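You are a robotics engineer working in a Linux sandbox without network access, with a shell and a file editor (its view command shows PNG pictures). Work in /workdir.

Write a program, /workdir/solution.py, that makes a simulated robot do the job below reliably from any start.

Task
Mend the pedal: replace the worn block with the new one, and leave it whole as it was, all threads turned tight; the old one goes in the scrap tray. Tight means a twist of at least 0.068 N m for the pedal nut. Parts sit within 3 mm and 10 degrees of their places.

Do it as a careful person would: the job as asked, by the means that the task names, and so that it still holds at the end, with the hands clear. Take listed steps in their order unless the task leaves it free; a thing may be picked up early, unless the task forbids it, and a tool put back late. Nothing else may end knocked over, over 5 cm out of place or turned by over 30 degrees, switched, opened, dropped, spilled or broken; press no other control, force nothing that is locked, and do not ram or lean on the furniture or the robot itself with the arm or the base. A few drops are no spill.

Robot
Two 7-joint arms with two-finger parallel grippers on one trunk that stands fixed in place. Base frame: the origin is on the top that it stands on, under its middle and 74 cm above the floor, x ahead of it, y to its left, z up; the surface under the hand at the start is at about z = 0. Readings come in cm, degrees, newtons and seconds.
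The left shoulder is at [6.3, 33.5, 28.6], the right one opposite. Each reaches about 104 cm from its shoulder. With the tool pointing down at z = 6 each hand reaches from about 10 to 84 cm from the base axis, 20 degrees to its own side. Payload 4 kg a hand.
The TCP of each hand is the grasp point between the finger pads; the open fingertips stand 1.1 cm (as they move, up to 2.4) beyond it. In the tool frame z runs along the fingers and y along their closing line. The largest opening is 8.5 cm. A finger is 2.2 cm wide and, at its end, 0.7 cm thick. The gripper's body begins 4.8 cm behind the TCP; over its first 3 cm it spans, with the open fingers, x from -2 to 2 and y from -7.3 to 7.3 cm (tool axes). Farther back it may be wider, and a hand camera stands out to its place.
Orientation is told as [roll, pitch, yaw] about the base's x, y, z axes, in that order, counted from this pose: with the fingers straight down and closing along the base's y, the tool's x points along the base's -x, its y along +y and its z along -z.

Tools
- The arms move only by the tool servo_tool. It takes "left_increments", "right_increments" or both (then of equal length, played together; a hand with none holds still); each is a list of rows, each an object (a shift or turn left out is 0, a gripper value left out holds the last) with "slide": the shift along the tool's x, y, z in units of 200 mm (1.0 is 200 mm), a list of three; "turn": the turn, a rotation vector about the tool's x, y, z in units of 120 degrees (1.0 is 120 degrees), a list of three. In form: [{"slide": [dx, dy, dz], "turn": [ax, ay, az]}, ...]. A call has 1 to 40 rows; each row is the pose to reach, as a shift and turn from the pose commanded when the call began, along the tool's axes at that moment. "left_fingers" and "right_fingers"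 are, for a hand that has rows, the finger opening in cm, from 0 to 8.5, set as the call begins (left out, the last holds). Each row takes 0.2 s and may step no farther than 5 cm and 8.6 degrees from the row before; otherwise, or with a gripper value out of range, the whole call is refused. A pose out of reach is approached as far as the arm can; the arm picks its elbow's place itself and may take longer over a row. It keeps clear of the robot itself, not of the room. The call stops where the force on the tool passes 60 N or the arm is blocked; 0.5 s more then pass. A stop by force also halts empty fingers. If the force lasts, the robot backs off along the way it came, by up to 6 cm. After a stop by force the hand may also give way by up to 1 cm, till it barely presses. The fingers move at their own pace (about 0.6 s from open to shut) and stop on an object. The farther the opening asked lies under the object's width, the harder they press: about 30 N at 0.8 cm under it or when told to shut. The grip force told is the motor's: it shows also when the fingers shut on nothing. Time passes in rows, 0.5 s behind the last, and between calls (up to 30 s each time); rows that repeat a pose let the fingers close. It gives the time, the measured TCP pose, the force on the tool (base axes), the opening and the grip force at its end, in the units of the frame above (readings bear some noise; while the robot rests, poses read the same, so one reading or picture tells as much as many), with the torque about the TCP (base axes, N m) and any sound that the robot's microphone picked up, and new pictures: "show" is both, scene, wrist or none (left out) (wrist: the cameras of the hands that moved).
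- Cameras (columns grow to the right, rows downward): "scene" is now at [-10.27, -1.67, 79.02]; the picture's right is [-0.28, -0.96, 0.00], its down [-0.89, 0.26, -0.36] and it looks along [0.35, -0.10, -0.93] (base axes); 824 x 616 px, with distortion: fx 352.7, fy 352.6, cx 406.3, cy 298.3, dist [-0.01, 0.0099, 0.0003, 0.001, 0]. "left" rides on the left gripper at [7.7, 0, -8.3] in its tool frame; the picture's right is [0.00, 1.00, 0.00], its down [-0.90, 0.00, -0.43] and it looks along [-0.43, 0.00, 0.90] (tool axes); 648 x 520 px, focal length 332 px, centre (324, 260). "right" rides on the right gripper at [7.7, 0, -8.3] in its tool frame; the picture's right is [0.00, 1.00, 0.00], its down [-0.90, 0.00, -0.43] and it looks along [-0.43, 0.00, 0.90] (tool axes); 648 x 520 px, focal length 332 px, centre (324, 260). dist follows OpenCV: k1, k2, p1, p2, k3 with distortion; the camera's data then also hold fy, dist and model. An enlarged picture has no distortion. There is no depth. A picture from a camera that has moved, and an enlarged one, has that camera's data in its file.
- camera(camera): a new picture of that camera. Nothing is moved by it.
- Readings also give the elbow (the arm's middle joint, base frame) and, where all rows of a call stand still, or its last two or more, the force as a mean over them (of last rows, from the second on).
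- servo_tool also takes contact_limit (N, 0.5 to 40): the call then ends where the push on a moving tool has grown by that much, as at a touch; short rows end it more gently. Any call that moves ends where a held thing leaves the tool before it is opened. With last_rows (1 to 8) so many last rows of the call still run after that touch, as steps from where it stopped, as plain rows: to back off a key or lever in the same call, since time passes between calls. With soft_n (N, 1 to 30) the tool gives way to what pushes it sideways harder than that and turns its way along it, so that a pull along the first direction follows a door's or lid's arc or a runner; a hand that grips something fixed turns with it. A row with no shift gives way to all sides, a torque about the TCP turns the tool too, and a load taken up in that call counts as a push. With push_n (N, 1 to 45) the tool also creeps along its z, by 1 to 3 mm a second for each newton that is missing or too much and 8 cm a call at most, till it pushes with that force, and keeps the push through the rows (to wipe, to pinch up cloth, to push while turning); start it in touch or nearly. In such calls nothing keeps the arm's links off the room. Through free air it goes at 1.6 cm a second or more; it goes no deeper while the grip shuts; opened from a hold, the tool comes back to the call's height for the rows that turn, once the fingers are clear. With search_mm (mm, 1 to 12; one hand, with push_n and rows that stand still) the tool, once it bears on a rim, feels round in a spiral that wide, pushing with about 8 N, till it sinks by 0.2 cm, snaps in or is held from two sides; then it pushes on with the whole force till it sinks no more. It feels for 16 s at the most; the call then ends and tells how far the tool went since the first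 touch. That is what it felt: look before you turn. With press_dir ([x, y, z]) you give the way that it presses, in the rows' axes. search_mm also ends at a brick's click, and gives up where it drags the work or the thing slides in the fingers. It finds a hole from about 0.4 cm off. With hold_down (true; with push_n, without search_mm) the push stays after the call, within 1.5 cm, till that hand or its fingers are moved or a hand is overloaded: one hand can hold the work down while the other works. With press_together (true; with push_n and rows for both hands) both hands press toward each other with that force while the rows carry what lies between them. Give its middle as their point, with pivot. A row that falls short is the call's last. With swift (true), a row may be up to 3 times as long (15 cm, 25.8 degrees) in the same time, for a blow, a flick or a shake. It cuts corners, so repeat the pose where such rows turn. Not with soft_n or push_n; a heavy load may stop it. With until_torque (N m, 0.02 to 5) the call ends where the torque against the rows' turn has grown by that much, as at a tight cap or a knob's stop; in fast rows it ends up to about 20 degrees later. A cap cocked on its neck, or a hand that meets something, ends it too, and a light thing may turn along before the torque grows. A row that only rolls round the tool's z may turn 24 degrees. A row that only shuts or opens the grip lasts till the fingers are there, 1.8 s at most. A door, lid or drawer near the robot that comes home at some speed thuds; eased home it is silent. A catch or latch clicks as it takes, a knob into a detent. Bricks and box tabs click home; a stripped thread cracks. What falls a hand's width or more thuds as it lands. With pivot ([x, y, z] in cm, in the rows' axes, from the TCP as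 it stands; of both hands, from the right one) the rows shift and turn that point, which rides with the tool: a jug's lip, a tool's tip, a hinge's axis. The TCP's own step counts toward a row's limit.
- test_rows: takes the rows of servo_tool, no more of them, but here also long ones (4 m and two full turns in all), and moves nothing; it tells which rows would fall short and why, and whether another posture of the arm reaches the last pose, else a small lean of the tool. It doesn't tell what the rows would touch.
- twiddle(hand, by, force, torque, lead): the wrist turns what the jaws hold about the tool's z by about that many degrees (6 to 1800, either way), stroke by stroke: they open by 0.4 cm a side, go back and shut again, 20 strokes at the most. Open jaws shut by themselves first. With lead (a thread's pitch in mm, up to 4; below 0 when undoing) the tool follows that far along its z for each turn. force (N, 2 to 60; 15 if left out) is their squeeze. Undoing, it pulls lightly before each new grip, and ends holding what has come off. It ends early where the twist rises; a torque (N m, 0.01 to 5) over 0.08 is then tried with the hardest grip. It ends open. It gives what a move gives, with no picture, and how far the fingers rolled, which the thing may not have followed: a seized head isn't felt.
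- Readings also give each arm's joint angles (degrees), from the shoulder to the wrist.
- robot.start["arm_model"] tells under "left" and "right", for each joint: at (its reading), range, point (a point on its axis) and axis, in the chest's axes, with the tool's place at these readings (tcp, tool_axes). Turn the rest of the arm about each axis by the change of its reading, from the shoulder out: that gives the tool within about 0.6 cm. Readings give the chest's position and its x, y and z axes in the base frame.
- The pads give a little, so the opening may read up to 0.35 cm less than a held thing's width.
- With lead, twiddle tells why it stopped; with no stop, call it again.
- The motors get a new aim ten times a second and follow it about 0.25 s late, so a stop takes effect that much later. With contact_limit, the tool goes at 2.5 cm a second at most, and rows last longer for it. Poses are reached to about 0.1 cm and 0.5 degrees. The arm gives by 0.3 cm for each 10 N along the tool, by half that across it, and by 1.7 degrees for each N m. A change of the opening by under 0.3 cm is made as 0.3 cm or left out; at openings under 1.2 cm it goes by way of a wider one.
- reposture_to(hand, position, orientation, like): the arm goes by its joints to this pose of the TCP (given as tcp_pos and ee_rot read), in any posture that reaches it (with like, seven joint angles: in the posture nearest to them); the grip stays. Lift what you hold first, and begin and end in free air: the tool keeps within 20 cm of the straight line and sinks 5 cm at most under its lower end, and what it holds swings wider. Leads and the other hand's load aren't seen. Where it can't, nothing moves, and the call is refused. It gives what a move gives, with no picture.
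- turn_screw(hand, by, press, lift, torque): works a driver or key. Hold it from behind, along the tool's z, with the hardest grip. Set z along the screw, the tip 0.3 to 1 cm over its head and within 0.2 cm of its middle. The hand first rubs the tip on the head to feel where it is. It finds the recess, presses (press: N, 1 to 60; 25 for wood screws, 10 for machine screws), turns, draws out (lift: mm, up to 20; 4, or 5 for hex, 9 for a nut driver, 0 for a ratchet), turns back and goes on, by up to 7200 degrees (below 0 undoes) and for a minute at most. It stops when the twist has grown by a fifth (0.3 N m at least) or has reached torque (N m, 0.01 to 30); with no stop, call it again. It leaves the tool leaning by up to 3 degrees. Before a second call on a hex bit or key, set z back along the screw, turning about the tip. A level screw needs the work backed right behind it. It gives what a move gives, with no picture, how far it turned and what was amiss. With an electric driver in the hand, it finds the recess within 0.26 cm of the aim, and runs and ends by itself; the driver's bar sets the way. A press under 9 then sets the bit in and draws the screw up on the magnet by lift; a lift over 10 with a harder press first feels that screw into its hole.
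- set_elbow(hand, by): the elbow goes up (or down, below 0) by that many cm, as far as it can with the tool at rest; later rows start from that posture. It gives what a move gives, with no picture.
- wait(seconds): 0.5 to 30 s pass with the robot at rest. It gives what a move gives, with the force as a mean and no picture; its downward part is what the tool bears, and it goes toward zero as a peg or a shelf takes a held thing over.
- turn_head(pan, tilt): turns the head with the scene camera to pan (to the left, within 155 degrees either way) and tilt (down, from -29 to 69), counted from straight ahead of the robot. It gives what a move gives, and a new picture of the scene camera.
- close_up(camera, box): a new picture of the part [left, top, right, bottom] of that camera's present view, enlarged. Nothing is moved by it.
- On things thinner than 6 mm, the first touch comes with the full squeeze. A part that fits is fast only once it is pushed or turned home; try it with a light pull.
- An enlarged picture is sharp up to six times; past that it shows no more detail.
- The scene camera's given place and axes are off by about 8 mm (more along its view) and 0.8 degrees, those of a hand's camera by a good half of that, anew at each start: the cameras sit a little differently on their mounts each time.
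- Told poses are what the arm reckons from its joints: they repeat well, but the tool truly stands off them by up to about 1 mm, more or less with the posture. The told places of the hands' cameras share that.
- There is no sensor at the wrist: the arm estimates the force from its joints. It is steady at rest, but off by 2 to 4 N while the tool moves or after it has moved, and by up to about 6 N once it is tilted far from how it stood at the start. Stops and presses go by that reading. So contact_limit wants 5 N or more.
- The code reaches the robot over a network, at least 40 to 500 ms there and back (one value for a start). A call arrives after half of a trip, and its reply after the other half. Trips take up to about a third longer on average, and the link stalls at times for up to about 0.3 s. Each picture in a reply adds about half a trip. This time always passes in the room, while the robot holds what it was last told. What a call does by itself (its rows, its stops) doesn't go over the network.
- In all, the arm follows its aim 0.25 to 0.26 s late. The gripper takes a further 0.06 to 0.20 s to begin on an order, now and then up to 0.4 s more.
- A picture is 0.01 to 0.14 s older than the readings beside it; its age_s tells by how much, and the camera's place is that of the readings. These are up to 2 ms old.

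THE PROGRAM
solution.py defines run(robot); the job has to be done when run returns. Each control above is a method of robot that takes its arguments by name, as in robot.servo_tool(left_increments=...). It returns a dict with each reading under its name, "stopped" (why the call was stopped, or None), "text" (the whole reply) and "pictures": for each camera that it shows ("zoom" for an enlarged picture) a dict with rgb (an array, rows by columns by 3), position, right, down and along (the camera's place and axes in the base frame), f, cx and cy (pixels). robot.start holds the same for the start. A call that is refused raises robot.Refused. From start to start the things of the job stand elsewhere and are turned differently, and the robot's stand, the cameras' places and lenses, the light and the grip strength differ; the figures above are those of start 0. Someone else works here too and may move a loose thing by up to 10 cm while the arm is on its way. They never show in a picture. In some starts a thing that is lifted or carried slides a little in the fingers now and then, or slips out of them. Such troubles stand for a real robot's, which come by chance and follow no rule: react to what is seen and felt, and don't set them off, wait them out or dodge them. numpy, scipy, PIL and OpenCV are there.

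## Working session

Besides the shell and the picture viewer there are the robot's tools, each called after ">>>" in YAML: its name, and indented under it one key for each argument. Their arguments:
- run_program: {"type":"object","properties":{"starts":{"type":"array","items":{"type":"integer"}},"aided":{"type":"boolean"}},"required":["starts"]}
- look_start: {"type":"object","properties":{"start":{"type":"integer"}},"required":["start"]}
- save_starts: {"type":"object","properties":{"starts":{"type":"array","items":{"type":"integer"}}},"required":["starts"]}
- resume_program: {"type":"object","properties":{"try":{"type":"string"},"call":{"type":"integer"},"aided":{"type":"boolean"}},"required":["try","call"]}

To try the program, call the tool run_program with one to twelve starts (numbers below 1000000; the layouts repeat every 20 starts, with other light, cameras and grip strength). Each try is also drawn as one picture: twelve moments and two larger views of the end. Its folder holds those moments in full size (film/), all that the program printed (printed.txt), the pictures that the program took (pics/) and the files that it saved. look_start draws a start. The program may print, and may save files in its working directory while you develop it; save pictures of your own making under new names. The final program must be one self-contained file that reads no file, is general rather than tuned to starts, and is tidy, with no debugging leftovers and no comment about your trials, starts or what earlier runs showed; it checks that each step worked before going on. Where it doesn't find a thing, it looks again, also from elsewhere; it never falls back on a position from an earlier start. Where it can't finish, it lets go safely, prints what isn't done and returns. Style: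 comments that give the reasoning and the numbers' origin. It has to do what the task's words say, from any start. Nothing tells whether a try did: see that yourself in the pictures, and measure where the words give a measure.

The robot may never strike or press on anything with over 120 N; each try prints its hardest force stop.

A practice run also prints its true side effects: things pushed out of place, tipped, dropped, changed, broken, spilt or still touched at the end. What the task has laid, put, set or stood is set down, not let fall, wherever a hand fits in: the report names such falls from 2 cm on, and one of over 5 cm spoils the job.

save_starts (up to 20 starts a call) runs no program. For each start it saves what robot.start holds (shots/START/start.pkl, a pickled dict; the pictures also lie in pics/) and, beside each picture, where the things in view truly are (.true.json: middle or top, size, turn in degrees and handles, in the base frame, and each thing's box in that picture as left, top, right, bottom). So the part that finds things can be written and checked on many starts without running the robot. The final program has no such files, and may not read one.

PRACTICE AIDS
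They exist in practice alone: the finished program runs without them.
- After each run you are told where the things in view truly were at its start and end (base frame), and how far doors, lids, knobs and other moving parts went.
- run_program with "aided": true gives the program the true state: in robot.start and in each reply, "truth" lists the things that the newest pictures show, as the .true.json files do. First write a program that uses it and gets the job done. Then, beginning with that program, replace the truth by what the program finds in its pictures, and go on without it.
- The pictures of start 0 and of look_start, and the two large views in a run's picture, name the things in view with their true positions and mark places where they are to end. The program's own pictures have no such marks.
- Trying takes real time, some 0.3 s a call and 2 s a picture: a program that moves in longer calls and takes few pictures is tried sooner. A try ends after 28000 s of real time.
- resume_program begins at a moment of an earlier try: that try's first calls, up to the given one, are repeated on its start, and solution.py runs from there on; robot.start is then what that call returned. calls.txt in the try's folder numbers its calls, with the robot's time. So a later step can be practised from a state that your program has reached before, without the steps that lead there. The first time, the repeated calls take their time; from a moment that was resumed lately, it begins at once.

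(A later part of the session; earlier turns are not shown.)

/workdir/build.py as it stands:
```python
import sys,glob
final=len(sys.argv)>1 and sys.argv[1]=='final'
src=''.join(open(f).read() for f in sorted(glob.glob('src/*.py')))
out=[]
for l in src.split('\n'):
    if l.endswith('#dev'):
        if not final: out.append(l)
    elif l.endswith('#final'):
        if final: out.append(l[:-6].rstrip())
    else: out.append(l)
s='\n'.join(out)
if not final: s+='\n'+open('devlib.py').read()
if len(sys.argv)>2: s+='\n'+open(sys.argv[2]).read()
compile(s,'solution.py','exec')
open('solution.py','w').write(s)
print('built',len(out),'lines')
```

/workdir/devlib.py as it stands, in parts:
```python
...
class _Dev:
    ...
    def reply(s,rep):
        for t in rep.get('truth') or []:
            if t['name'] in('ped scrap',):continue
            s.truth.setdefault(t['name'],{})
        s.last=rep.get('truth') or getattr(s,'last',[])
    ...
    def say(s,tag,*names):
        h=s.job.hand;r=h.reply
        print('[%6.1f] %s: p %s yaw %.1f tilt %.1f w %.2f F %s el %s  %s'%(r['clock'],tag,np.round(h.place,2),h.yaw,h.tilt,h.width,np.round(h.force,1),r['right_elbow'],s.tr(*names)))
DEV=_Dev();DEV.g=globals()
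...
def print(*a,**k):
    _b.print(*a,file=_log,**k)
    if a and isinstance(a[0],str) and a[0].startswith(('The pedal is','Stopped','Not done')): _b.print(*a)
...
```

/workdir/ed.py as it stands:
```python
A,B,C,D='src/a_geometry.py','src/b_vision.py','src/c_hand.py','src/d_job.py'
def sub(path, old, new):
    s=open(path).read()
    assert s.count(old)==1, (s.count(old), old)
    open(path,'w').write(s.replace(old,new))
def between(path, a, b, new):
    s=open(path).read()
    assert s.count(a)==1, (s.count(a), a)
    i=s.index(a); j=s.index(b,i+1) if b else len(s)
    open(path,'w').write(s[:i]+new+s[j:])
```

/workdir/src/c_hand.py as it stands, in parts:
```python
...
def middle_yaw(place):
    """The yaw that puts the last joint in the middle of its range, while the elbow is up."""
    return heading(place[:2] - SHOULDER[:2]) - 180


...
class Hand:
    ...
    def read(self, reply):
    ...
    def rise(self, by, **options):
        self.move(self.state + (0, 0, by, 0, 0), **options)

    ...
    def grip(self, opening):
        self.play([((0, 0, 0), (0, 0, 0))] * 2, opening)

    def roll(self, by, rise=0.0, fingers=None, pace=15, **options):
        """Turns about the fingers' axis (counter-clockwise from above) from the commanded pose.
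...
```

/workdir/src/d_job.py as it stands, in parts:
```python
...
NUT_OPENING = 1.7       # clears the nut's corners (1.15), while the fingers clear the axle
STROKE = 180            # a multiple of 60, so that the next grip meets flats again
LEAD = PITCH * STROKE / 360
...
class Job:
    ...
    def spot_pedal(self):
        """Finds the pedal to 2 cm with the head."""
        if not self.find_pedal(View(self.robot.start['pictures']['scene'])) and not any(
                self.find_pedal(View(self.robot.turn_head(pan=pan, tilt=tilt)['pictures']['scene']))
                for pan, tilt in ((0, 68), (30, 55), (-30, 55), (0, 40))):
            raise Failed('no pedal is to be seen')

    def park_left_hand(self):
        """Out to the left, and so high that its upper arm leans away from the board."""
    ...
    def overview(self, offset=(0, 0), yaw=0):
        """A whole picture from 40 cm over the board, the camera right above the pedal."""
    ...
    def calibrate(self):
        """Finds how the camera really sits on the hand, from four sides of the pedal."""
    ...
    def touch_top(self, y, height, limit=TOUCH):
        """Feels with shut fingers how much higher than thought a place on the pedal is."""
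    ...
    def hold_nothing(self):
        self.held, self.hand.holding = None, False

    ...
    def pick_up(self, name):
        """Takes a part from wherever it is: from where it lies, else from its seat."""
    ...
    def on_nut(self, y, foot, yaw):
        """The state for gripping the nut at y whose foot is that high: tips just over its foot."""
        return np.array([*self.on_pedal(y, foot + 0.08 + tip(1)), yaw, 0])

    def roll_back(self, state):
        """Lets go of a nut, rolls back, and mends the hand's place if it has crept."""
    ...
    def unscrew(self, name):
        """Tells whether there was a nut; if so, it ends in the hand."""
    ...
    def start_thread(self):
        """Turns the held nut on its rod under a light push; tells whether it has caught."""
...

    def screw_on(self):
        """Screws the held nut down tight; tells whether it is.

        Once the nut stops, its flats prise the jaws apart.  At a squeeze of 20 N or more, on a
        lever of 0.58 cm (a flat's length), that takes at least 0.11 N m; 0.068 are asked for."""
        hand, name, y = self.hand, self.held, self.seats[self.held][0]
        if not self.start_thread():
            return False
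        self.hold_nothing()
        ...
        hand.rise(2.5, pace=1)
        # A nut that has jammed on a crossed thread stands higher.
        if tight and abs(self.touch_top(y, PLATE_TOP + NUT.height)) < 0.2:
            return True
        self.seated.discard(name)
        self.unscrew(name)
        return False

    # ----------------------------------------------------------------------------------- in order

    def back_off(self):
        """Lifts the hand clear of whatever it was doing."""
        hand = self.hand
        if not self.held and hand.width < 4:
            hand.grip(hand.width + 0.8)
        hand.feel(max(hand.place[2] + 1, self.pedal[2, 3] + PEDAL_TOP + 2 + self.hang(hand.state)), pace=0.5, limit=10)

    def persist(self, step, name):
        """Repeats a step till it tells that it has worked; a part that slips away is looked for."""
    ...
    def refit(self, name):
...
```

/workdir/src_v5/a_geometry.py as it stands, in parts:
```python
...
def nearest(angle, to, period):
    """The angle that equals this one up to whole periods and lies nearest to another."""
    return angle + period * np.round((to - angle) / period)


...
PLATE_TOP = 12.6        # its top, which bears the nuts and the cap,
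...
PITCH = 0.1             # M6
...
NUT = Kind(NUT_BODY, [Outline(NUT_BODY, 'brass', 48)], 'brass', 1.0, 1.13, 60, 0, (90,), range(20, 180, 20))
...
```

```bash
cd /workdir && for d in runs/041_start*; do echo $d; grep -E 'PROBE|TWIST|refit|HEARD|tighten 1[1-9]' $d/log.txt | cut -c1-420; done
```

```text
runs/041_start14
   HEARD ['heard: pop']
PROBE original second nut torque 0.050 w 0.99 g 20 nut -90.0 -> -98.0 body 5] y-90 t0 ['fingers rolled: 2.0', 'strokes: 2', 'stopped: the twist at the wrist rose to the torque asked for']
PROBE original second nut torque 0.068 w 0.99 g 21 nut -90.0 -> -102.0 body 5] y-90 t0 ['fingers rolled: 2.0', 'strokes: 2', 'stopped: the twist at the wrist rose to the torque asked for']
PROBE original second nut torque 0.080 w 0.99 g 21 nut -90.0 -> -107.0 body 5] y-90 t0 ['fingers rolled: 2.0', 'strokes: 2', 'stopped: the twist at the wrist rose to the torque asked for']
PROBE original second nut torque 0.100 w 0.99 g 21 nut -90.0 -> -110.0 body 5] y-90 t0 ['fingers rolled: 2.0', 'strokes: 2', 'stopped: the twist at the wrist rose to the torque asked for']
PROBE original second nut torque 0.130 w 0.99 g 20 nut -90.0 -> -114.0 body 5] y-90 t0 ['fingers rolled: 60.0', 'strokes: 3']
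PROBE original second nut torque 0.170 w 0.99 g 20 nut -90.0 -> -128.0 body 5] y-90 t0 ['fingers rolled: 60.0', 'strokes: 1']
[ 495.8]    tighten 11/6 twist 0.12 grip 10: p [23.54  9.62 15.92] yaw -145.2 tilt 0.0 w 1.09 F [ 0.1 -0.1  1.5] el [16.91, -15.2, 65.09]  pedal nut [23.5, 16.3, 14.0] y-127 t0 | pedal nut [23.5, 9.7, 14.0] y72 t0 | pedal body [23.5, 13.0, 7.5] y-90 t0
   TWIST left in the jaws 0.050
refit True
PROBE mine first nut torque 0.050 w 0.99 g 21 nut 72.0 -> 69.0 body 5] y-90 t0 ['fingers rolled: 2.0', 'strokes: 2', 'stopped: the twist at the wrist rose to the torque asked for']
PROBE mine first nut torque 0.068 w 0.99 g 21 nut 72.0 -> 67.0 body 5] y-90 t0 ['fingers rolled: 2.0', 'strokes: 2', 'stopped: the twist at the wrist rose to the torque asked for']
PROBE mine first nut torque 0.080 w 0.99 g 21 nut 72.0 -> 60.0 body 5] y-90 t0 ['fingers rolled: 2.0', 'strokes: 2', 'stopped: the twist at the wrist rose to the torque asked for']
PROBE mine first nut torque 0.100 w 0.99 g 21 nut 72.0 -> 54.0 body 5] y-90 t0 ['fingers rolled: 2.0', 'strokes: 2', 'stopped: the twist at the wrist rose to the torque asked for']
PROBE mine first nut torque 0.130 w 0.99 g 20 nut 72.0 -> 50.0 body 5] y-90 t0 ['fingers rolled: 60.0', 'strokes: 3']
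PROBE mine first nut torque 0.170 w 0.99 g 21 nut 72.0 -> 49.0 body 5] y-90 t0 ['fingers rolled: 60.0', 'strokes: 1']
runs/041_start9
   HEARD ['heard: pop']
PROBE original second nut torque 0.050 w 1.00 g 36 nut -90.0 -> -98.0 body 5] y-90 t0 ['fingers rolled: 2.0', 'strokes: 2', 'stopped: the twist at the wrist rose to the torque asked for']
PROBE original second nut torque 0.068 w 1.00 g 36 nut -90.0 -> -109.0 body 5] y-90 t0 ['fingers rolled: 2.0', 'strokes: 2', 'stopped: the twist at the wrist rose to the torque asked for']
PROBE original second nut torque 0.080 w 1.00 g 35 nut -90.0 -> -111.0 body 5] y-90 t0 ['fingers rolled: 2.0', 'strokes: 2', 'stopped: the twist at the wrist rose to the torque asked for']
PROBE original second nut torque 0.100 w 1.00 g 36 nut -90.0 -> -117.0 body 5] y-90 t0 ['fingers rolled: 2.0', 'strokes: 2', 'stopped: the twist at the wrist rose to the torque asked for']
PROBE original second nut torque 0.130 w 1.00 g 36 nut -90.0 -> -129.0 body 5] y-90 t0 ['fingers rolled: 9.0', 'strokes: 2', 'stopped: the twist at the wrist rose to the torque asked for']
PROBE original second nut torque 0.170 w 1.00 g 36 nut -90.0 -> -136.0 body 5] y-90 t0 ['fingers rolled: 2.0', 'strokes: 2', 'stopped: the twist at the wrist rose to the torque asked for']
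[ 489.1]    tighten 11/8 twist 0.03 grip 22: p [28.37  4.65 15.92] yaw -192.9 tilt -0.2 w 1.12 F [1.8 0.8 0.9] el [17.42, -17.8, 66.09]  pedal nut [28.4, 11.3, 14.0] y-136 t0 | pedal nut [28.4, 4.7, 14.0] y94 t0 | pedal body [28.4, 8.0, 7.5] y-90 t0
   TWIST left in the jaws 0.010
refit True
PROBE mine first nut torque 0.050 w 1.00 g 36 nut 94.0 -> 94.0 body 5] y-90 t0 ['fingers rolled: 1.0', 'strokes: 2', 'stopped: the twist at the wrist rose to the torque asked for']
PROBE mine first nut torque 0.068 w 1.00 g 36 nut 94.0 -> 94.0 body 5] y-90 t0 ['fingers rolled: 0.0', 'strokes: 2', 'stopped: the twist at the wrist rose to the torque asked for']
PROBE mine first nut torque 0.080 w 1.00 g 36 nut 94.0 -> 92.0 body 5] y-90 t0 ['fingers rolled: 1.0', 'strokes: 2', 'stopped: the twist at the wrist rose to the torque asked for']
PROBE mine first nut torque 0.100 w 1.00 g 36 nut 94.0 -> 92.0 body 5] y-91 t0 ['fingers rolled: 1.0', 'strokes: 2', 'stopped: the twist at the wrist rose to the torque asked for']
PROBE mine first nut torque 0.130 w 1.00 g 36 nut 94.0 -> 91.0 body 5] y-91 t0 ['fingers rolled: 2.0', 'strokes: 2', 'stopped: the twist at the wrist rose to the torque asked for']
PROBE mine first nut torque 0.170 w 1.00 g 36 nut 94.0 -> 90.0 body 5] y-91 t0 ['fingers rolled: 2.0', 'strokes: 2', 'stopped: the twist at the wrist rose to the torque asked for']
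```

```bash
cd /workdir && python3 - <<'EOF'
from ed import *
between(D,"    def screw_on(self):","    # ----------------------------------------------------------------------------------- in order",'''    def run_down(self, y):
        """Turns a nut on till its flats prise the jaws apart; tells whether they did."""
        hand = self.hand
        for stroke in range(1, 21):
            yaw = nearest(hand.yaw, middle_yaw(hand.place) + STROKE / 2, 60)
            self.roll_back(self.on_nut(y, PLATE_TOP + 0.05, yaw))
            # It takes 6.5 turns in all.  Near the end, short steps keep the jaws from jumping a corner.
            steps = 1 if stroke < 9 else 9
            for step in range(steps):
                hand.roll(-STROKE / steps, -LEAD / steps, fingers=None if step else 0.5)
                if not 0.85 < hand.width < PRISED:
                    DEV.say('   tighten %d/%d twist %.2f grip %.0f' % (stroke, step, hand.twist, hand.reply['right_gripper_force']), 'nut', 'body')  #dev
                    return hand.width >= PRISED
        return False

    def tighten(self, y, twist):
        """Turns a seated nut on with the hardest grip; tells whether the wrist measured this twist."""
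        hand = self.hand
        # Prised jaws have slid 11 to 31 degrees round the nut, so this brings them back to its flats.
        self.roll_back(self.on_nut(y, PLATE_TOP + 0.05, hand.yaw + 20))
        DEV.got(self.robot.camera(camera='right')); DEV.say('   TWIDDLE before', 'nut')  #dev
        hand.read(self.robot.twiddle(hand='right', by=120, torque=twist, lead=10 * PITCH))
        DEV.got(self.robot.camera(camera='right')); DEV.say('   TWIDDLE %s %s' % (twist, [l[:44] for l in hand.reply['text'].split('\\n') if l.startswith(('fingers', 'strokes', 'stopped', 'heard'))]), 'nut', 'body')  #dev
        return 'rose to the torque' in (hand.reply['stopped'] or '')

    def screw_on(self):
        """Screws the held nut down; tells whether it is seated and tight."""
        hand, name, y = self.hand, self.held, self.seats[self.held][0]
        if not self.start_thread():
            return False
        self.hold_nothing()
        self.seated.add(name)
        tight = self.run_down(y) and any(self.tighten(y, twist) for twist in TWISTS)
        hand.grip(NUT_OPENING)
        hand.rise(2.5, pace=1)
        # A nut that has jammed on a crossed thread stands higher.
        if tight and abs(self.touch_top(y, PLATE_TOP + NUT.height)) < 0.2:
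            return True
        self.seated.discard(name)
        self.unscrew(name)
        return False

''')
sub(D,"STROKE = 180 ","""PRISED = 1.09           # the opening once the jaws have slid 11 degrees off a nut's flats
TWISTS = 0.1, 0.085     # N m; 0.068 are asked for, and a weak grip may slip at the first
STROKE = 180 """)
EOF
cat > twist.py <<'EOF'
def run(robot):
    job = Job(robot); hand = job.hand
    job.spot_pedal(); job.park_left_hand(); job.calibrate()
    job.persist(job.strip, 'cap')
    for name in ('first nut', 'second nut'):
        job.pick_up(name)
        print('refit', job.refit(name))
    job.overview()
EOF
python3 build.py dev twist.py; grep -h "closed on cap" runs/032_start*/log.txt | head -3; for s in 0 1 2 3 4 5 9 14; do grep -h 'tighten 3/0' runs/032_start$s/log.txt | head -1 | cut -c1-60; done
```

```text
built 1699 lines
[  51.1] closed on cap: p [23.47  8.01 16.03] yaw -90.2 tilt 0.0 w 2.60 F [-1.3 -0.3  1. ] el [13.41, -15.01, 65.9]  
[ 886.1] closed on cap: p [28.98 21.14  3.31] yaw -120.3 tilt 0.4 w 2.60 F [ 0.7 -0.7  3.9] el [23.81, -3.72, 53.0]  
[  51.1] closed on cap: p [23.53 12.94 16.02] yaw -89.9 tilt -0.1 w 2.59 F [-1.6 -1.   0.6] el [12.71, -11.21, 63.93]  
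[ 582.1]    tighten 3/0 twist 0.01 grip 19: p [23.51  4.7  1
[ 623.7]    tighten 3/0 twist 0.00 grip 18: p [23.57  9.65 1
[ 546.1]    tighten 3/0 twist -0.06 grip 21: p [28.35 -0.3  
[ 520.0]    tighten 3/0 twist 0.03 grip 26: p [23.59  4.62 1
[ 547.7]    tighten 3/0 twist -0.02 grip 19: p [23.55  4.68 
[ 571.4]    tighten 3/0 twist 0.03 grip 20: p [28.45  4.8  1
[ 613.1]    tighten 3/0 twist 0.00 grip 23: p [28.47  4.65 1
[ 615.6]    tighten 3/0 twist -0.01 grip 9: p [23.52  9.52 1
```

>>> run_program:
  starts: [14,9,4,6]
  aided: true

```text
start 14: the program ran to its end; ended at 754 s after 282 calls; force stops 0; side effects: none; picture: runs/042_start14/film.png
truly, at the start (base frame, cm): rubber block middle [23.5, 16.3, 9.4], turned -90.0 degrees; new block middle [24.5, 31.4, 4.7], turned 66.0 degrees; end plate middle [23.5, 13.0, 13.3], turned -90.0 degrees; pedal nut middle [23.5, 16.3, 14.0], turned -90.0 degrees; pedal nut middle [23.5, 9.7, 14.0], turned -90.0 degrees; pedal cap middle [23.5, 13.0, 14.2], turned -90.0 degrees; worn block middle [23.5, 9.7, 9.4], turned -90.0 degrees; ped scrap top [23.0, -3.5, 1.3], turned -90.0 degrees; pedal leaflet middle [50.4, 8.5, 13.3], turned -98.0 degrees; scrap tray middle [23.0, -3.5, 2.3], turned -90.0 degrees; pedal body middle [23.5, 13.0, 7.5], turned -90.0 degrees; pedal board middle [23.0, 13.0, 0.8], turned -90.0 degrees
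truly, at the end (base frame, cm): rubber block middle [23.5, 16.1, 9.4], turned -90.0 degrees; new block middle [24.5, 31.3, 4.7], turned 66.0 degrees; end plate middle [23.5, 12.8, 13.3], turned -90.0 degrees; pedal nut middle [23.5, 16.1, 14.0], turned 70.0 degrees; pedal nut middle [23.5, 9.5, 14.0], turned 69.0 degrees; pedal cap middle [30.1, 24.9, 1.6], turned -180.0 degrees; worn block middle [23.5, 9.5, 9.4], turned -90.0 degrees; ped scrap top [23.0, -3.6, 1.3], turned -90.0 degrees; pedal body middle [23.5, 12.8, 7.5], turned -90.0 degrees; pedal leaflet middle [50.4, 8.5, 13.3], turned -98.0 degrees; pedal board middle [23.0, 12.9, 0.8], turned -90.0 degrees; scrap tray middle [23.0, -3.6, 2.3], turned -90.0 degrees

start 9: the program ran to its end; ended at 694 s after 276 calls; force stops 0; side effects: none; picture: runs/042_start9/film.png
truly, at the start (base frame, cm): rubber block middle [28.5, 11.3, 9.4], turned -90.0 degrees; new block middle [34.4, 27.3, 4.7], turned -92.0 degrees; end plate middle [28.5, 8.0, 13.3], turned -90.0 degrees; pedal nut middle [28.5, 11.3, 14.0], turned -90.0 degrees; pedal nut middle [28.5, 4.7, 14.0], turned -90.0 degrees; pedal cap middle [28.5, 8.0, 14.2], turned -90.0 degrees; worn block middle [28.5, 4.7, 9.4], turned -90.0 degrees; ped scrap top [28.0, -8.5, 1.3], turned -90.0 degrees; pedal leaflet middle [54.4, 5.4, 13.3], turned -100.0 degrees; scrap tray middle [28.0, -8.5, 2.3], turned -90.0 degrees; pedal body middle [28.5, 8.0, 7.5], turned -90.0 degrees; pedal board middle [28.0, 8.0, 0.8], turned -90.0 degrees
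truly, at the end (base frame, cm): rubber block middle [28.5, 11.3, 9.4], turned -90.0 degrees; new block middle [34.4, 27.3, 4.7], turned -92.0 degrees; end plate middle [28.5, 8.0, 13.3], turned -91.0 degrees; pedal nut middle [28.5, 11.3, 14.0], turned -131.0 degrees; pedal nut middle [28.5, 4.7, 14.0], turned 96.0 degrees; pedal cap middle [31.0, -19.0, 0.7], turned -90.0 degrees; worn block middle [28.5, 4.7, 9.4], turned -91.0 degrees; ped scrap top [28.0, -8.5, 1.3], turned -90.0 degrees; pedal body middle [28.5, 8.0, 7.5], turned -90.0 degrees; pedal leaflet middle [54.4, 5.4, 13.3], turned -100.0 degrees; pedal board middle [28.0, 8.0, 0.8], turned -90.0 degrees; scrap tray middle [28.0, -8.5, 2.3], turned -90.0 degrees

start 4: the program ran to its end; ended at 637 s after 273 calls; force stops 0; side effects: none; picture: runs/042_start4/film.png
truly, at the start (base frame, cm): rubber block middle [23.5, 11.3, 9.4], turned -90.0 degrees; new block middle [22.9, 30.8, 4.7], turned 140.0 degrees; end plate middle [23.5, 8.0, 13.3], turned -90.0 degrees; pedal nut middle [23.5, 11.3, 14.0], turned -90.0 degrees; pedal nut middle [23.5, 4.7, 14.0], turned -90.0 degrees; pedal cap middle [23.5, 8.0, 14.2], turned -90.0 degrees; worn block middle [23.5, 4.7, 9.4], turned -90.0 degrees; ped scrap top [23.0, -8.5, 1.3], turned -90.0 degrees; pedal leaflet middle [45.6, 16.1, 13.3], turned -92.0 degrees; scrap tray middle [23.0, -8.5, 2.3], turned -90.0 degrees; pedal body middle [23.5, 8.0, 7.5], turned -90.0 degrees; pedal board middle [23.0, 8.0, 0.8], turned -90.0 degrees
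truly, at the end (base frame, cm): rubber block middle [23.5, 11.1, 9.4], turned -90.0 degrees; new block middle [22.9, 30.7, 4.7], turned 140.0 degrees; end plate middle [23.5, 7.8, 13.3], turned -90.0 degrees; pedal nut middle [23.5, 11.1, 14.0], turned 70.0 degrees; pedal nut middle [23.5, 4.5, 14.0], turned 55.0 degrees; pedal cap middle [28.9, 20.0, 1.6], turned 0.0 degrees; worn block middle [23.5, 4.5, 9.4], turned -90.0 degrees; ped scrap top [23.0, -8.6, 1.3], turned -90.0 degrees; pedal leaflet middle [45.6, 16.1, 13.3], turned -92.0 degrees; pedal body middle [23.5, 7.8, 7.5], turned -90.0 degrees; pedal board middle [23.0, 7.9, 0.8], turned -90.0 degrees; scrap tray middle [23.0, -8.6, 2.3], turned -90.0 degrees

start 6: the program ran to its end; ended at 629 s after 277 calls; force stops 0; side effects: none; picture: runs/042_start6/film.png
truly, at the start (base frame, cm): rubber block middle [18.5, 1.3, 9.4], turned -90.0 degrees; new block middle [23.3, 18.4, 4.7], turned -88.0 degrees; end plate middle [18.5, -2.0, 13.3], turned -90.0 degrees; pedal nut middle [18.5, 1.3, 14.0], turned -90.0 degrees; pedal nut middle [18.5, -5.3, 14.0], turned -90.0 degrees; pedal cap middle [18.5, -2.0, 14.2], turned -90.0 degrees; worn block middle [18.5, -5.3, 9.4], turned -90.0 degrees; ped scrap top [18.0, -18.5, 1.3], turned -90.0 degrees; pedal leaflet middle [39.9, 5.6, 13.3], turned -91.0 degrees; scrap tray middle [18.0, -18.5, 2.3], turned -90.0 degrees; pedal body middle [18.5, -2.0, 7.5], turned -90.0 degrees
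truly, at the end (base frame, cm): rubber block middle [18.6, 1.3, 9.4], turned -90.0 degrees; new block middle [23.3, 18.4, 4.7], turned -88.0 degrees; end plate middle [18.6, -2.0, 13.3], turned -90.0 degrees; pedal nut middle [18.6, 1.3, 14.0], turned -124.0 degrees; pedal nut middle [18.6, -5.3, 14.0], turned 103.0 degrees; pedal cap middle [10.1, 6.0, 1.6], turned 0.0 degrees; worn block middle [18.6, -5.3, 9.4], turned -90.0 degrees; ped scrap top [18.0, -18.5, 1.3], turned -90.0 degrees; pedal leaflet middle [39.9, 5.6, 13.3], turned -91.0 degrees; pedal body middle [18.6, -2.0, 7.5], turned -90.0 degrees; pedal board middle [18.0, -2.0, 0.8], turned -90.0 degrees; scrap tray middle [18.0, -18.5, 2.3], turned -90.0 degrees
```

```bash
cd /workdir && for d in runs/042_start*; do echo $d; grep -E 'TWID|refit|HEARD|tighten|STOP' $d/log.txt | sed -E 's/F \[[^]]*\] el \[[^]]*\]//; s/pedal (nut|body) //g' | cut -c1-330; done
```

```text
runs/042_start14
   HEARD ['heard: pop']
[ 390.6]    tighten 11/6 twist -0.04 grip 10: p [23.67  9.65 16.02] yaw -146.4 tilt 0.1 w 1.09   [23.5, 16.2, 14.0] y-90 t0 | [23.6, 9.6, 14.0] y73 t0 | [23.5, 12.9, 7.5] y-90 t0
[ 392.4]    TWIDDLE before: p [23.59  9.7  16.02] yaw -126.5 tilt 0.1 w 1.72   [23.5, 16.2, 14.0] y-90 t0 | [23.6, 9.6, 14.0] y73 t0
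[ 404.1]    TWIDDLE 0.1 ['fingers rolled: 12.0', 'strokes: 2', 'stopped: the twist at the wrist rose to the ']: p [23.63  9.64 16.01] yaw -145.6 tilt 0.1 w 1.77   [23.5, 16.2, 14.0] y-90 t0 | [23.5, 9.6, 14.0] y68 t0 | [23.5, 12.9, 7.5] y-90 t0
refit True
[ 724.4]    tighten 11/6 twist -0.07 grip 21: p [23.58 16.1  16.  ] yaw -145.8 tilt 0.3 w 1.12   [23.5, 16.1, 14.0] y85 t0 | [23.5, 9.5, 14.0] y69 t0 | [23.5, 12.8, 7.5] y-90 t0
[ 727.7]    TWIDDLE before: p [23.59 16.16 16.04] yaw -125.5 tilt -0.1 w 1.72   [23.5, 16.1, 14.0] y85 t0 | [23.5, 9.5, 14.0] y69 t0
[ 739.6]    TWIDDLE 0.1 ['fingers rolled: 2.0', 'strokes: 2', 'stopped: the twist at the wrist rose to the ']: p [23.63 16.13 16.01] yaw -142.7 tilt -0.2 w 1.77   [23.5, 16.1, 14.0] y70 t0 | [23.5, 9.5, 14.0] y69 t0 | [23.5, 12.8, 7.5] y-90 t0
refit True
runs/042_start4
   HEARD ['heard: pop']
[ 332.2]    tighten 11/7 twist -0.08 grip 18: p [23.48  4.66 15.99] yaw -167.5 tilt 0.0 w 1.13   [23.5, 11.2, 14.0] y-90 t0 | [23.5, 4.6, 14.0] y63 t0 | [23.5, 7.9, 7.5] y-90 t0
[ 334.0]    TWIDDLE before: p [23.49  4.58 16.05] yaw -147.5 tilt 0.1 w 1.75   [23.5, 11.2, 14.0] y-90 t0 | [23.5, 4.6, 14.0] y63 t0
[ 345.2]    TWIDDLE 0.1 ['fingers rolled: 2.0', 'strokes: 2', 'stopped: the twist at the wrist rose to the ']: p [23.48  4.63 16.07] yaw -156.9 tilt 0.1 w 1.63   [23.5, 11.2, 14.0] y-90 t0 | [23.5, 4.6, 14.0] y54 t0 | [23.5, 7.9, 7.5] y-90 t0
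refit True
[ 609.4]    tighten 11/6 twist 0.05 grip 18: p [23.52 11.16 16.09] yaw -147.7 tilt 0.1 w 1.13   [23.5, 11.1, 14.0] y84 t0 | [23.5, 4.5, 14.0] y55 t0 | [23.5, 7.8, 7.5] y-90 t0
[ 611.2]    TWIDDLE before: p [23.51 11.11 16.04] yaw -127.6 tilt 0.1 w 1.75   [23.5, 11.1, 14.0] y84 t0 | [23.5, 4.5, 14.0] y55 t0
[ 622.6]    TWIDDLE 0.1 ['fingers rolled: 2.0', 'strokes: 2', 'stopped: the twist at the wrist rose to the ']: p [23.5  11.16 16.04] yaw -140.5 tilt 0.1 w 1.73   [23.5, 11.1, 14.0] y70 t0 | [23.5, 4.5, 14.0] y55 t0 | [23.5, 7.8, 7.5] y-90 t0
refit True
runs/042_start6
   HEARD ['heard: pop']
[ 332.8]    tighten 12/5 twist 0.15 grip 37: p [18.58 -5.24 16.06] yaw -126.5 tilt -0.1 w 1.12   [18.5, 1.3, 14.0] y-89 t0 | [18.5, -5.3, 14.0] y102 t0 | [18.5, -2.0, 7.5] y-90 t0
[ 334.6]    TWIDDLE before: p [18.59 -5.23 16.09] yaw -106.7 tilt -0.1 w 1.72   [18.5, 1.3, 14.0] y-89 t0 | [18.5, -5.3, 14.0] y102 t0
[ 345.9]    TWIDDLE 0.1 ['fingers rolled: 2.0', 'strokes: 2', 'stopped: the twist at the wrist rose to the ']: p [18.57 -5.26 16.07] yaw -108.6 tilt 0.0 w 1.72   [18.5, 1.3, 14.0] y-90 t0 | [18.5, -5.3, 14.0] y102 t0 | [18.5, -2.0, 7.5] y-90 t0
refit True
[ 599.5]    tighten 11/7 twist -0.13 grip 27: p [18.65  1.32 16.03] yaw -166.2 tilt -0.3 w 1.12   [18.6, 1.3, 14.0] y-115 t0 | [18.6, -5.3, 14.0] y103 t0 | [18.6, -2.0, 7.5] y-90 t0
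[ 602.9]    TWIDDLE before: p [18.66  1.29 16.1 ] yaw -146.2 tilt 0.1 w 1.72   [18.6, 1.3, 14.0] y-115 t0 | [18.6, -5.3, 14.0] y103 t0
[ 614.2]    TWIDDLE 0.1 ['fingers rolled: 9.0', 'strokes: 2', 'stopped: the twist at the wrist rose to the ']: p [18.73  1.33 16.08] yaw -155.3 tilt 0.1 w 1.64   [18.6, 1.3, 14.0] y-124 t0 | [18.6, -5.3, 14.0] y103 t0 | [18.6, -2.0, 7.5] y-90 t0
refit True
runs/042_start9
   HEARD ['heard: pop']
[ 375.1]    tighten 11/8 twist -0.11 grip 22: p [28.48  4.57 15.87] yaw -195.2 tilt -0.1 w 1.16   [28.5, 11.3, 14.0] y-90 t0 | [28.5, 4.7, 14.0] y107 t0 | [28.5, 8.0, 7.5] y-90 t0
[ 377.0]    TWIDDLE before: p [28.43  4.54 15.98] yaw -175.1 tilt -0.2 w 1.76   [28.5, 11.3, 14.0] y-90 t0 | [28.5, 4.7, 14.0] y107 t0
[ 388.8]    TWIDDLE 0.1 ['fingers rolled: 2.0', 'strokes: 2', 'stopped: the twist at the wrist rose to the ']: p [28.45  4.56 15.94] yaw -185.0 tilt -0.2 w 1.76   [28.5, 11.3, 14.0] y-90 t0 | [28.5, 4.7, 14.0] y96 t0 | [28.5, 8.0, 7.5] y-90 t0
refit True
[ 661.6]    tighten 11/7 twist 0.07 grip 22: p [28.52 11.19 15.93] yaw -172.8 tilt -0.3 w 1.12   [28.5, 11.3, 14.0] y-122 t0 | [28.5, 4.7, 14.0] y96 t0 | [28.5, 8.0, 7.5] y-90 t0
[ 665.5]    TWIDDLE before: p [28.44 11.18 15.99] yaw -153.0 tilt 0.1 w 1.72   [28.5, 11.3, 14.0] y-122 t0 | [28.5, 4.7, 14.0] y96 t0
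[ 676.8]    TWIDDLE 0.1 ['fingers rolled: 1.0', 'strokes: 2', 'stopped: the twist at the wrist rose to the ']: p [28.46 11.18 16.03] yaw -161.5 tilt -0.4 w 1.72   [28.5, 11.3, 14.0] y-131 t0 | [28.5, 4.7, 14.0] y96 t0 | [28.5, 8.0, 7.5] y-90 t0
refit True
```

```bash
cd /workdir && python3 - <<'EOF'
from ed import *
sub(D,"""        DEV.got(self.robot.camera(camera='right')); DEV.say('   TWIDDLE before', 'nut')  #dev
""","")
sub(D,"DEV.got(self.robot.camera(camera='right')); DEV.say('   TWIDDLE %s","DEV.say('   TWIDDLE %s")
EOF
(echo "SEED=0; STRIP=['cap','first nut','second nut']; TRIALS=['end plate']*5"; cat drop.py) > /tmp/x.py && python3 build.py dev /tmp/x.py
```

```text
built 1698 lines
```

>>> run_program:
  starts: [19,2,7,5]
  aided: true

```text
start 19: the program ran to its end; ended at 937 s after 436 calls; force stops 0; side effects: none; picture: runs/043_start19/film.png
truly, at the start (base frame, cm): rubber block middle [28.5, 11.3, 9.4], turned -90.0 degrees; new block middle [29.9, 16.7, 4.7], turned -134.0 degrees; end plate middle [28.5, 8.0, 13.3], turned -90.0 degrees; pedal nut middle [28.5, 11.3, 14.0], turned -90.0 degrees; pedal nut middle [28.5, 4.7, 14.0], turned -90.0 degrees; pedal cap middle [28.5, 8.0, 14.2], turned -90.0 degrees; worn block middle [28.5, 4.7, 9.4], turned -90.0 degrees; ped scrap top [28.0, -8.5, 1.3], turned -90.0 degrees; pedal leaflet middle [49.4, 9.8, 13.3], turned -89.0 degrees; scrap tray middle [28.0, -8.5, 2.3], turned -90.0 degrees; pedal body middle [28.5, 8.0, 7.5], turned -90.0 degrees; pedal board middle [28.0, 8.0, 0.8], turned -90.0 degrees
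truly, at the end (base frame, cm): rubber block middle [28.5, 11.3, 9.4], turned -90.0 degrees; new block middle [22.0, 15.0, 4.7], turned -180.0 degrees; end plate middle [34.8, 8.5, 1.1], turned -87.0 degrees; pedal nut middle [29.8, -17.9, 0.6], turned 0.0 degrees; pedal nut middle [23.0, 26.1, 1.5], turned 31.0 degrees; pedal cap middle [33.1, 26.2, 1.6], turned -120.0 degrees; worn block middle [28.5, 4.7, 9.4], turned -90.0 degrees; ped scrap top [28.0, -8.5, 1.3], turned -90.0 degrees; pedal body middle [28.5, 8.0, 7.5], turned -90.0 degrees; pedal board middle [28.0, 8.0, 0.8], turned -90.0 degrees; pedal leaflet middle [49.4, 9.8, 13.3], turned -89.0 degrees; scrap tray middle [28.0, -8.5, 2.3], turned -90.0 degrees
Stopped there is no room to grasp the end plate

start 2: the program ran to its end; ended at 647 s after 364 calls; force stops 0; side effects: none; picture: runs/043_start2/film.png
truly, at the start (base frame, cm): rubber block middle [28.5, 6.3, 9.4], turned -90.0 degrees; new block middle [35.2, 3.7, 4.7], turned 100.0 degrees; end plate middle [28.5, 3.0, 13.3], turned -90.0 degrees; pedal nut middle [28.5, 6.3, 14.0], turned -90.0 degrees; pedal nut middle [28.5, -0.3, 14.0], turned -90.0 degrees; pedal cap middle [28.5, 3.0, 14.2], turned -90.0 degrees; worn block middle [28.5, -0.3, 9.4], turned -90.0 degrees; ped scrap top [28.0, -13.5, 1.3], turned -90.0 degrees; pedal leaflet middle [53.2, 8.8, 13.3], turned -100.0 degrees; scrap tray middle [28.0, -13.5, 2.3], turned -90.0 degrees; pedal body middle [28.5, 3.0, 7.5], turned -90.0 degrees; pedal board middle [28.0, 3.0, 0.8], turned -90.0 degrees
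truly, at the end (base frame, cm): rubber block middle [28.5, 6.2, 9.4], turned -90.0 degrees; new block middle [35.2, 3.7, 4.7], turned 100.0 degrees; end plate middle [22.7, 14.0, 1.1], turned -61.0 degrees; pedal nut middle [33.6, 22.1, 1.5], turned 150.0 degrees; pedal nut middle [28.7, 20.9, 1.5], turned -150.0 degrees; pedal cap middle [33.7, 16.0, 1.6], turned -150.0 degrees; worn block middle [28.5, -0.4, 9.4], turned -90.0 degrees; ped scrap top [28.0, -13.5, 1.3], turned -90.0 degrees; pedal body middle [28.5, 2.9, 7.5], turned -90.0 degrees; pedal leaflet middle [53.2, 8.8, 13.3], turned -100.0 degrees; pedal board middle [28.0, 3.0, 0.8], turned -90.0 degrees; scrap tray middle [28.0, -13.5, 2.3], turned -90.0 degrees
The pedal is fine

start 7: the program ran to its end; ended at 647 s after 298 calls; force stops 0; side effects: none; picture: runs/043_start7/film.png
truly, at the start (base frame, cm): rubber block middle [23.5, 21.3, 9.4], turned -90.0 degrees; new block middle [24.5, 9.9, 4.7], turned -1.0 degrees; end plate middle [23.5, 18.0, 13.3], turned -90.0 degrees; pedal nut middle [23.5, 21.3, 14.0], turned -90.0 degrees; pedal nut middle [23.5, 14.7, 14.0], turned -90.0 degrees; pedal cap middle [23.5, 18.0, 14.2], turned -90.0 degrees; worn block middle [23.5, 14.7, 9.4], turned -90.0 degrees; ped scrap top [23.0, 1.5, 1.3], turned -90.0 degrees; pedal leaflet middle [47.0, 8.5, 13.3], turned -92.0 degrees; scrap tray middle [23.0, 1.5, 2.3], turned -90.0 degrees; pedal body middle [23.5, 18.0, 7.5], turned -90.0 degrees; pedal board middle [23.0, 18.0, 0.8], turned -90.0 degrees
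truly, at the end (base frame, cm): rubber block middle [23.5, 21.3, 9.4], turned -90.0 degrees; new block middle [24.5, 9.9, 4.7], turned -1.0 degrees; end plate middle [15.6, 14.5, 1.1], turned -120.0 degrees; pedal nut middle [31.1, -16.1, 0.6], turned -120.0 degrees; pedal cap middle [29.0, 30.0, 1.6], turned 180.0 degrees; worn block middle [23.6, 14.7, 9.4], turned -90.0 degrees; ped scrap top [23.0, 1.5, 1.3], turned -90.0 degrees; pedal body middle [23.6, 18.0, 7.5], turned -90.0 degrees; scrap tray middle [23.0, 1.5, 2.3], turned -90.0 degrees; pedal board middle [23.0, 18.0, 0.8], turned -90.0 degrees; pedal leaflet middle [47.0, 8.5, 13.3], turned -92.0 degrees
Stopped there is no room to grasp the end plate

start 5: the program ran to its end; ended at 1210 s after 466 calls; force stops 0; side effects: none; picture: runs/043_start5/film.png
truly, at the start (base frame, cm): rubber block middle [28.5, 11.3, 9.4], turned -90.0 degrees; new block middle [34.3, 16.7, 4.7], turned 158.0 degrees; end plate middle [28.5, 8.0, 13.3], turned -90.0 degrees; pedal nut middle [28.5, 11.3, 14.0], turned -90.0 degrees; pedal nut middle [28.5, 4.7, 14.0], turned -90.0 degrees; pedal cap middle [28.5, 8.0, 14.2], turned -90.0 degrees; worn block middle [28.5, 4.7, 9.4], turned -90.0 degrees; ped scrap top [28.0, -8.5, 1.3], turned -90.0 degrees; pedal leaflet middle [53.2, 6.1, 13.3], turned -87.0 degrees; pedal body middle [28.5, 8.0, 7.5], turned -90.0 degrees; scrap tray middle [28.0, -8.5, 2.3], turned -90.0 degrees; pedal board middle [28.0, 8.0, 0.8], turned -90.0 degrees
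truly, at the end (base frame, cm): rubber block middle [28.5, 11.4, 9.4], turned -90.0 degrees; new block middle [34.3, 16.7, 4.7], turned 158.0 degrees; end plate middle [18.8, 20.8, 1.1], turned -117.0 degrees; pedal nut middle [35.1, 28.0, 1.5], turned -90.0 degrees; pedal nut middle [19.9, 16.2, 1.5], turned 99.0 degrees; pedal cap middle [30.0, 28.1, 1.6], turned -89.0 degrees; worn block middle [28.5, 4.8, 9.4], turned -90.0 degrees; ped scrap top [28.0, -8.5, 1.3], turned -90.0 degrees; pedal body middle [28.5, 8.1, 7.5], turned -90.0 degrees; pedal board middle [28.0, 8.0, 0.8], turned -90.0 degrees; scrap tray middle [28.0, -8.5, 2.3], turned -90.0 degrees; pedal leaflet middle [53.2, 6.1, 13.3], turned -87.0 degrees
Stopped a part slipped out of the fingers
```

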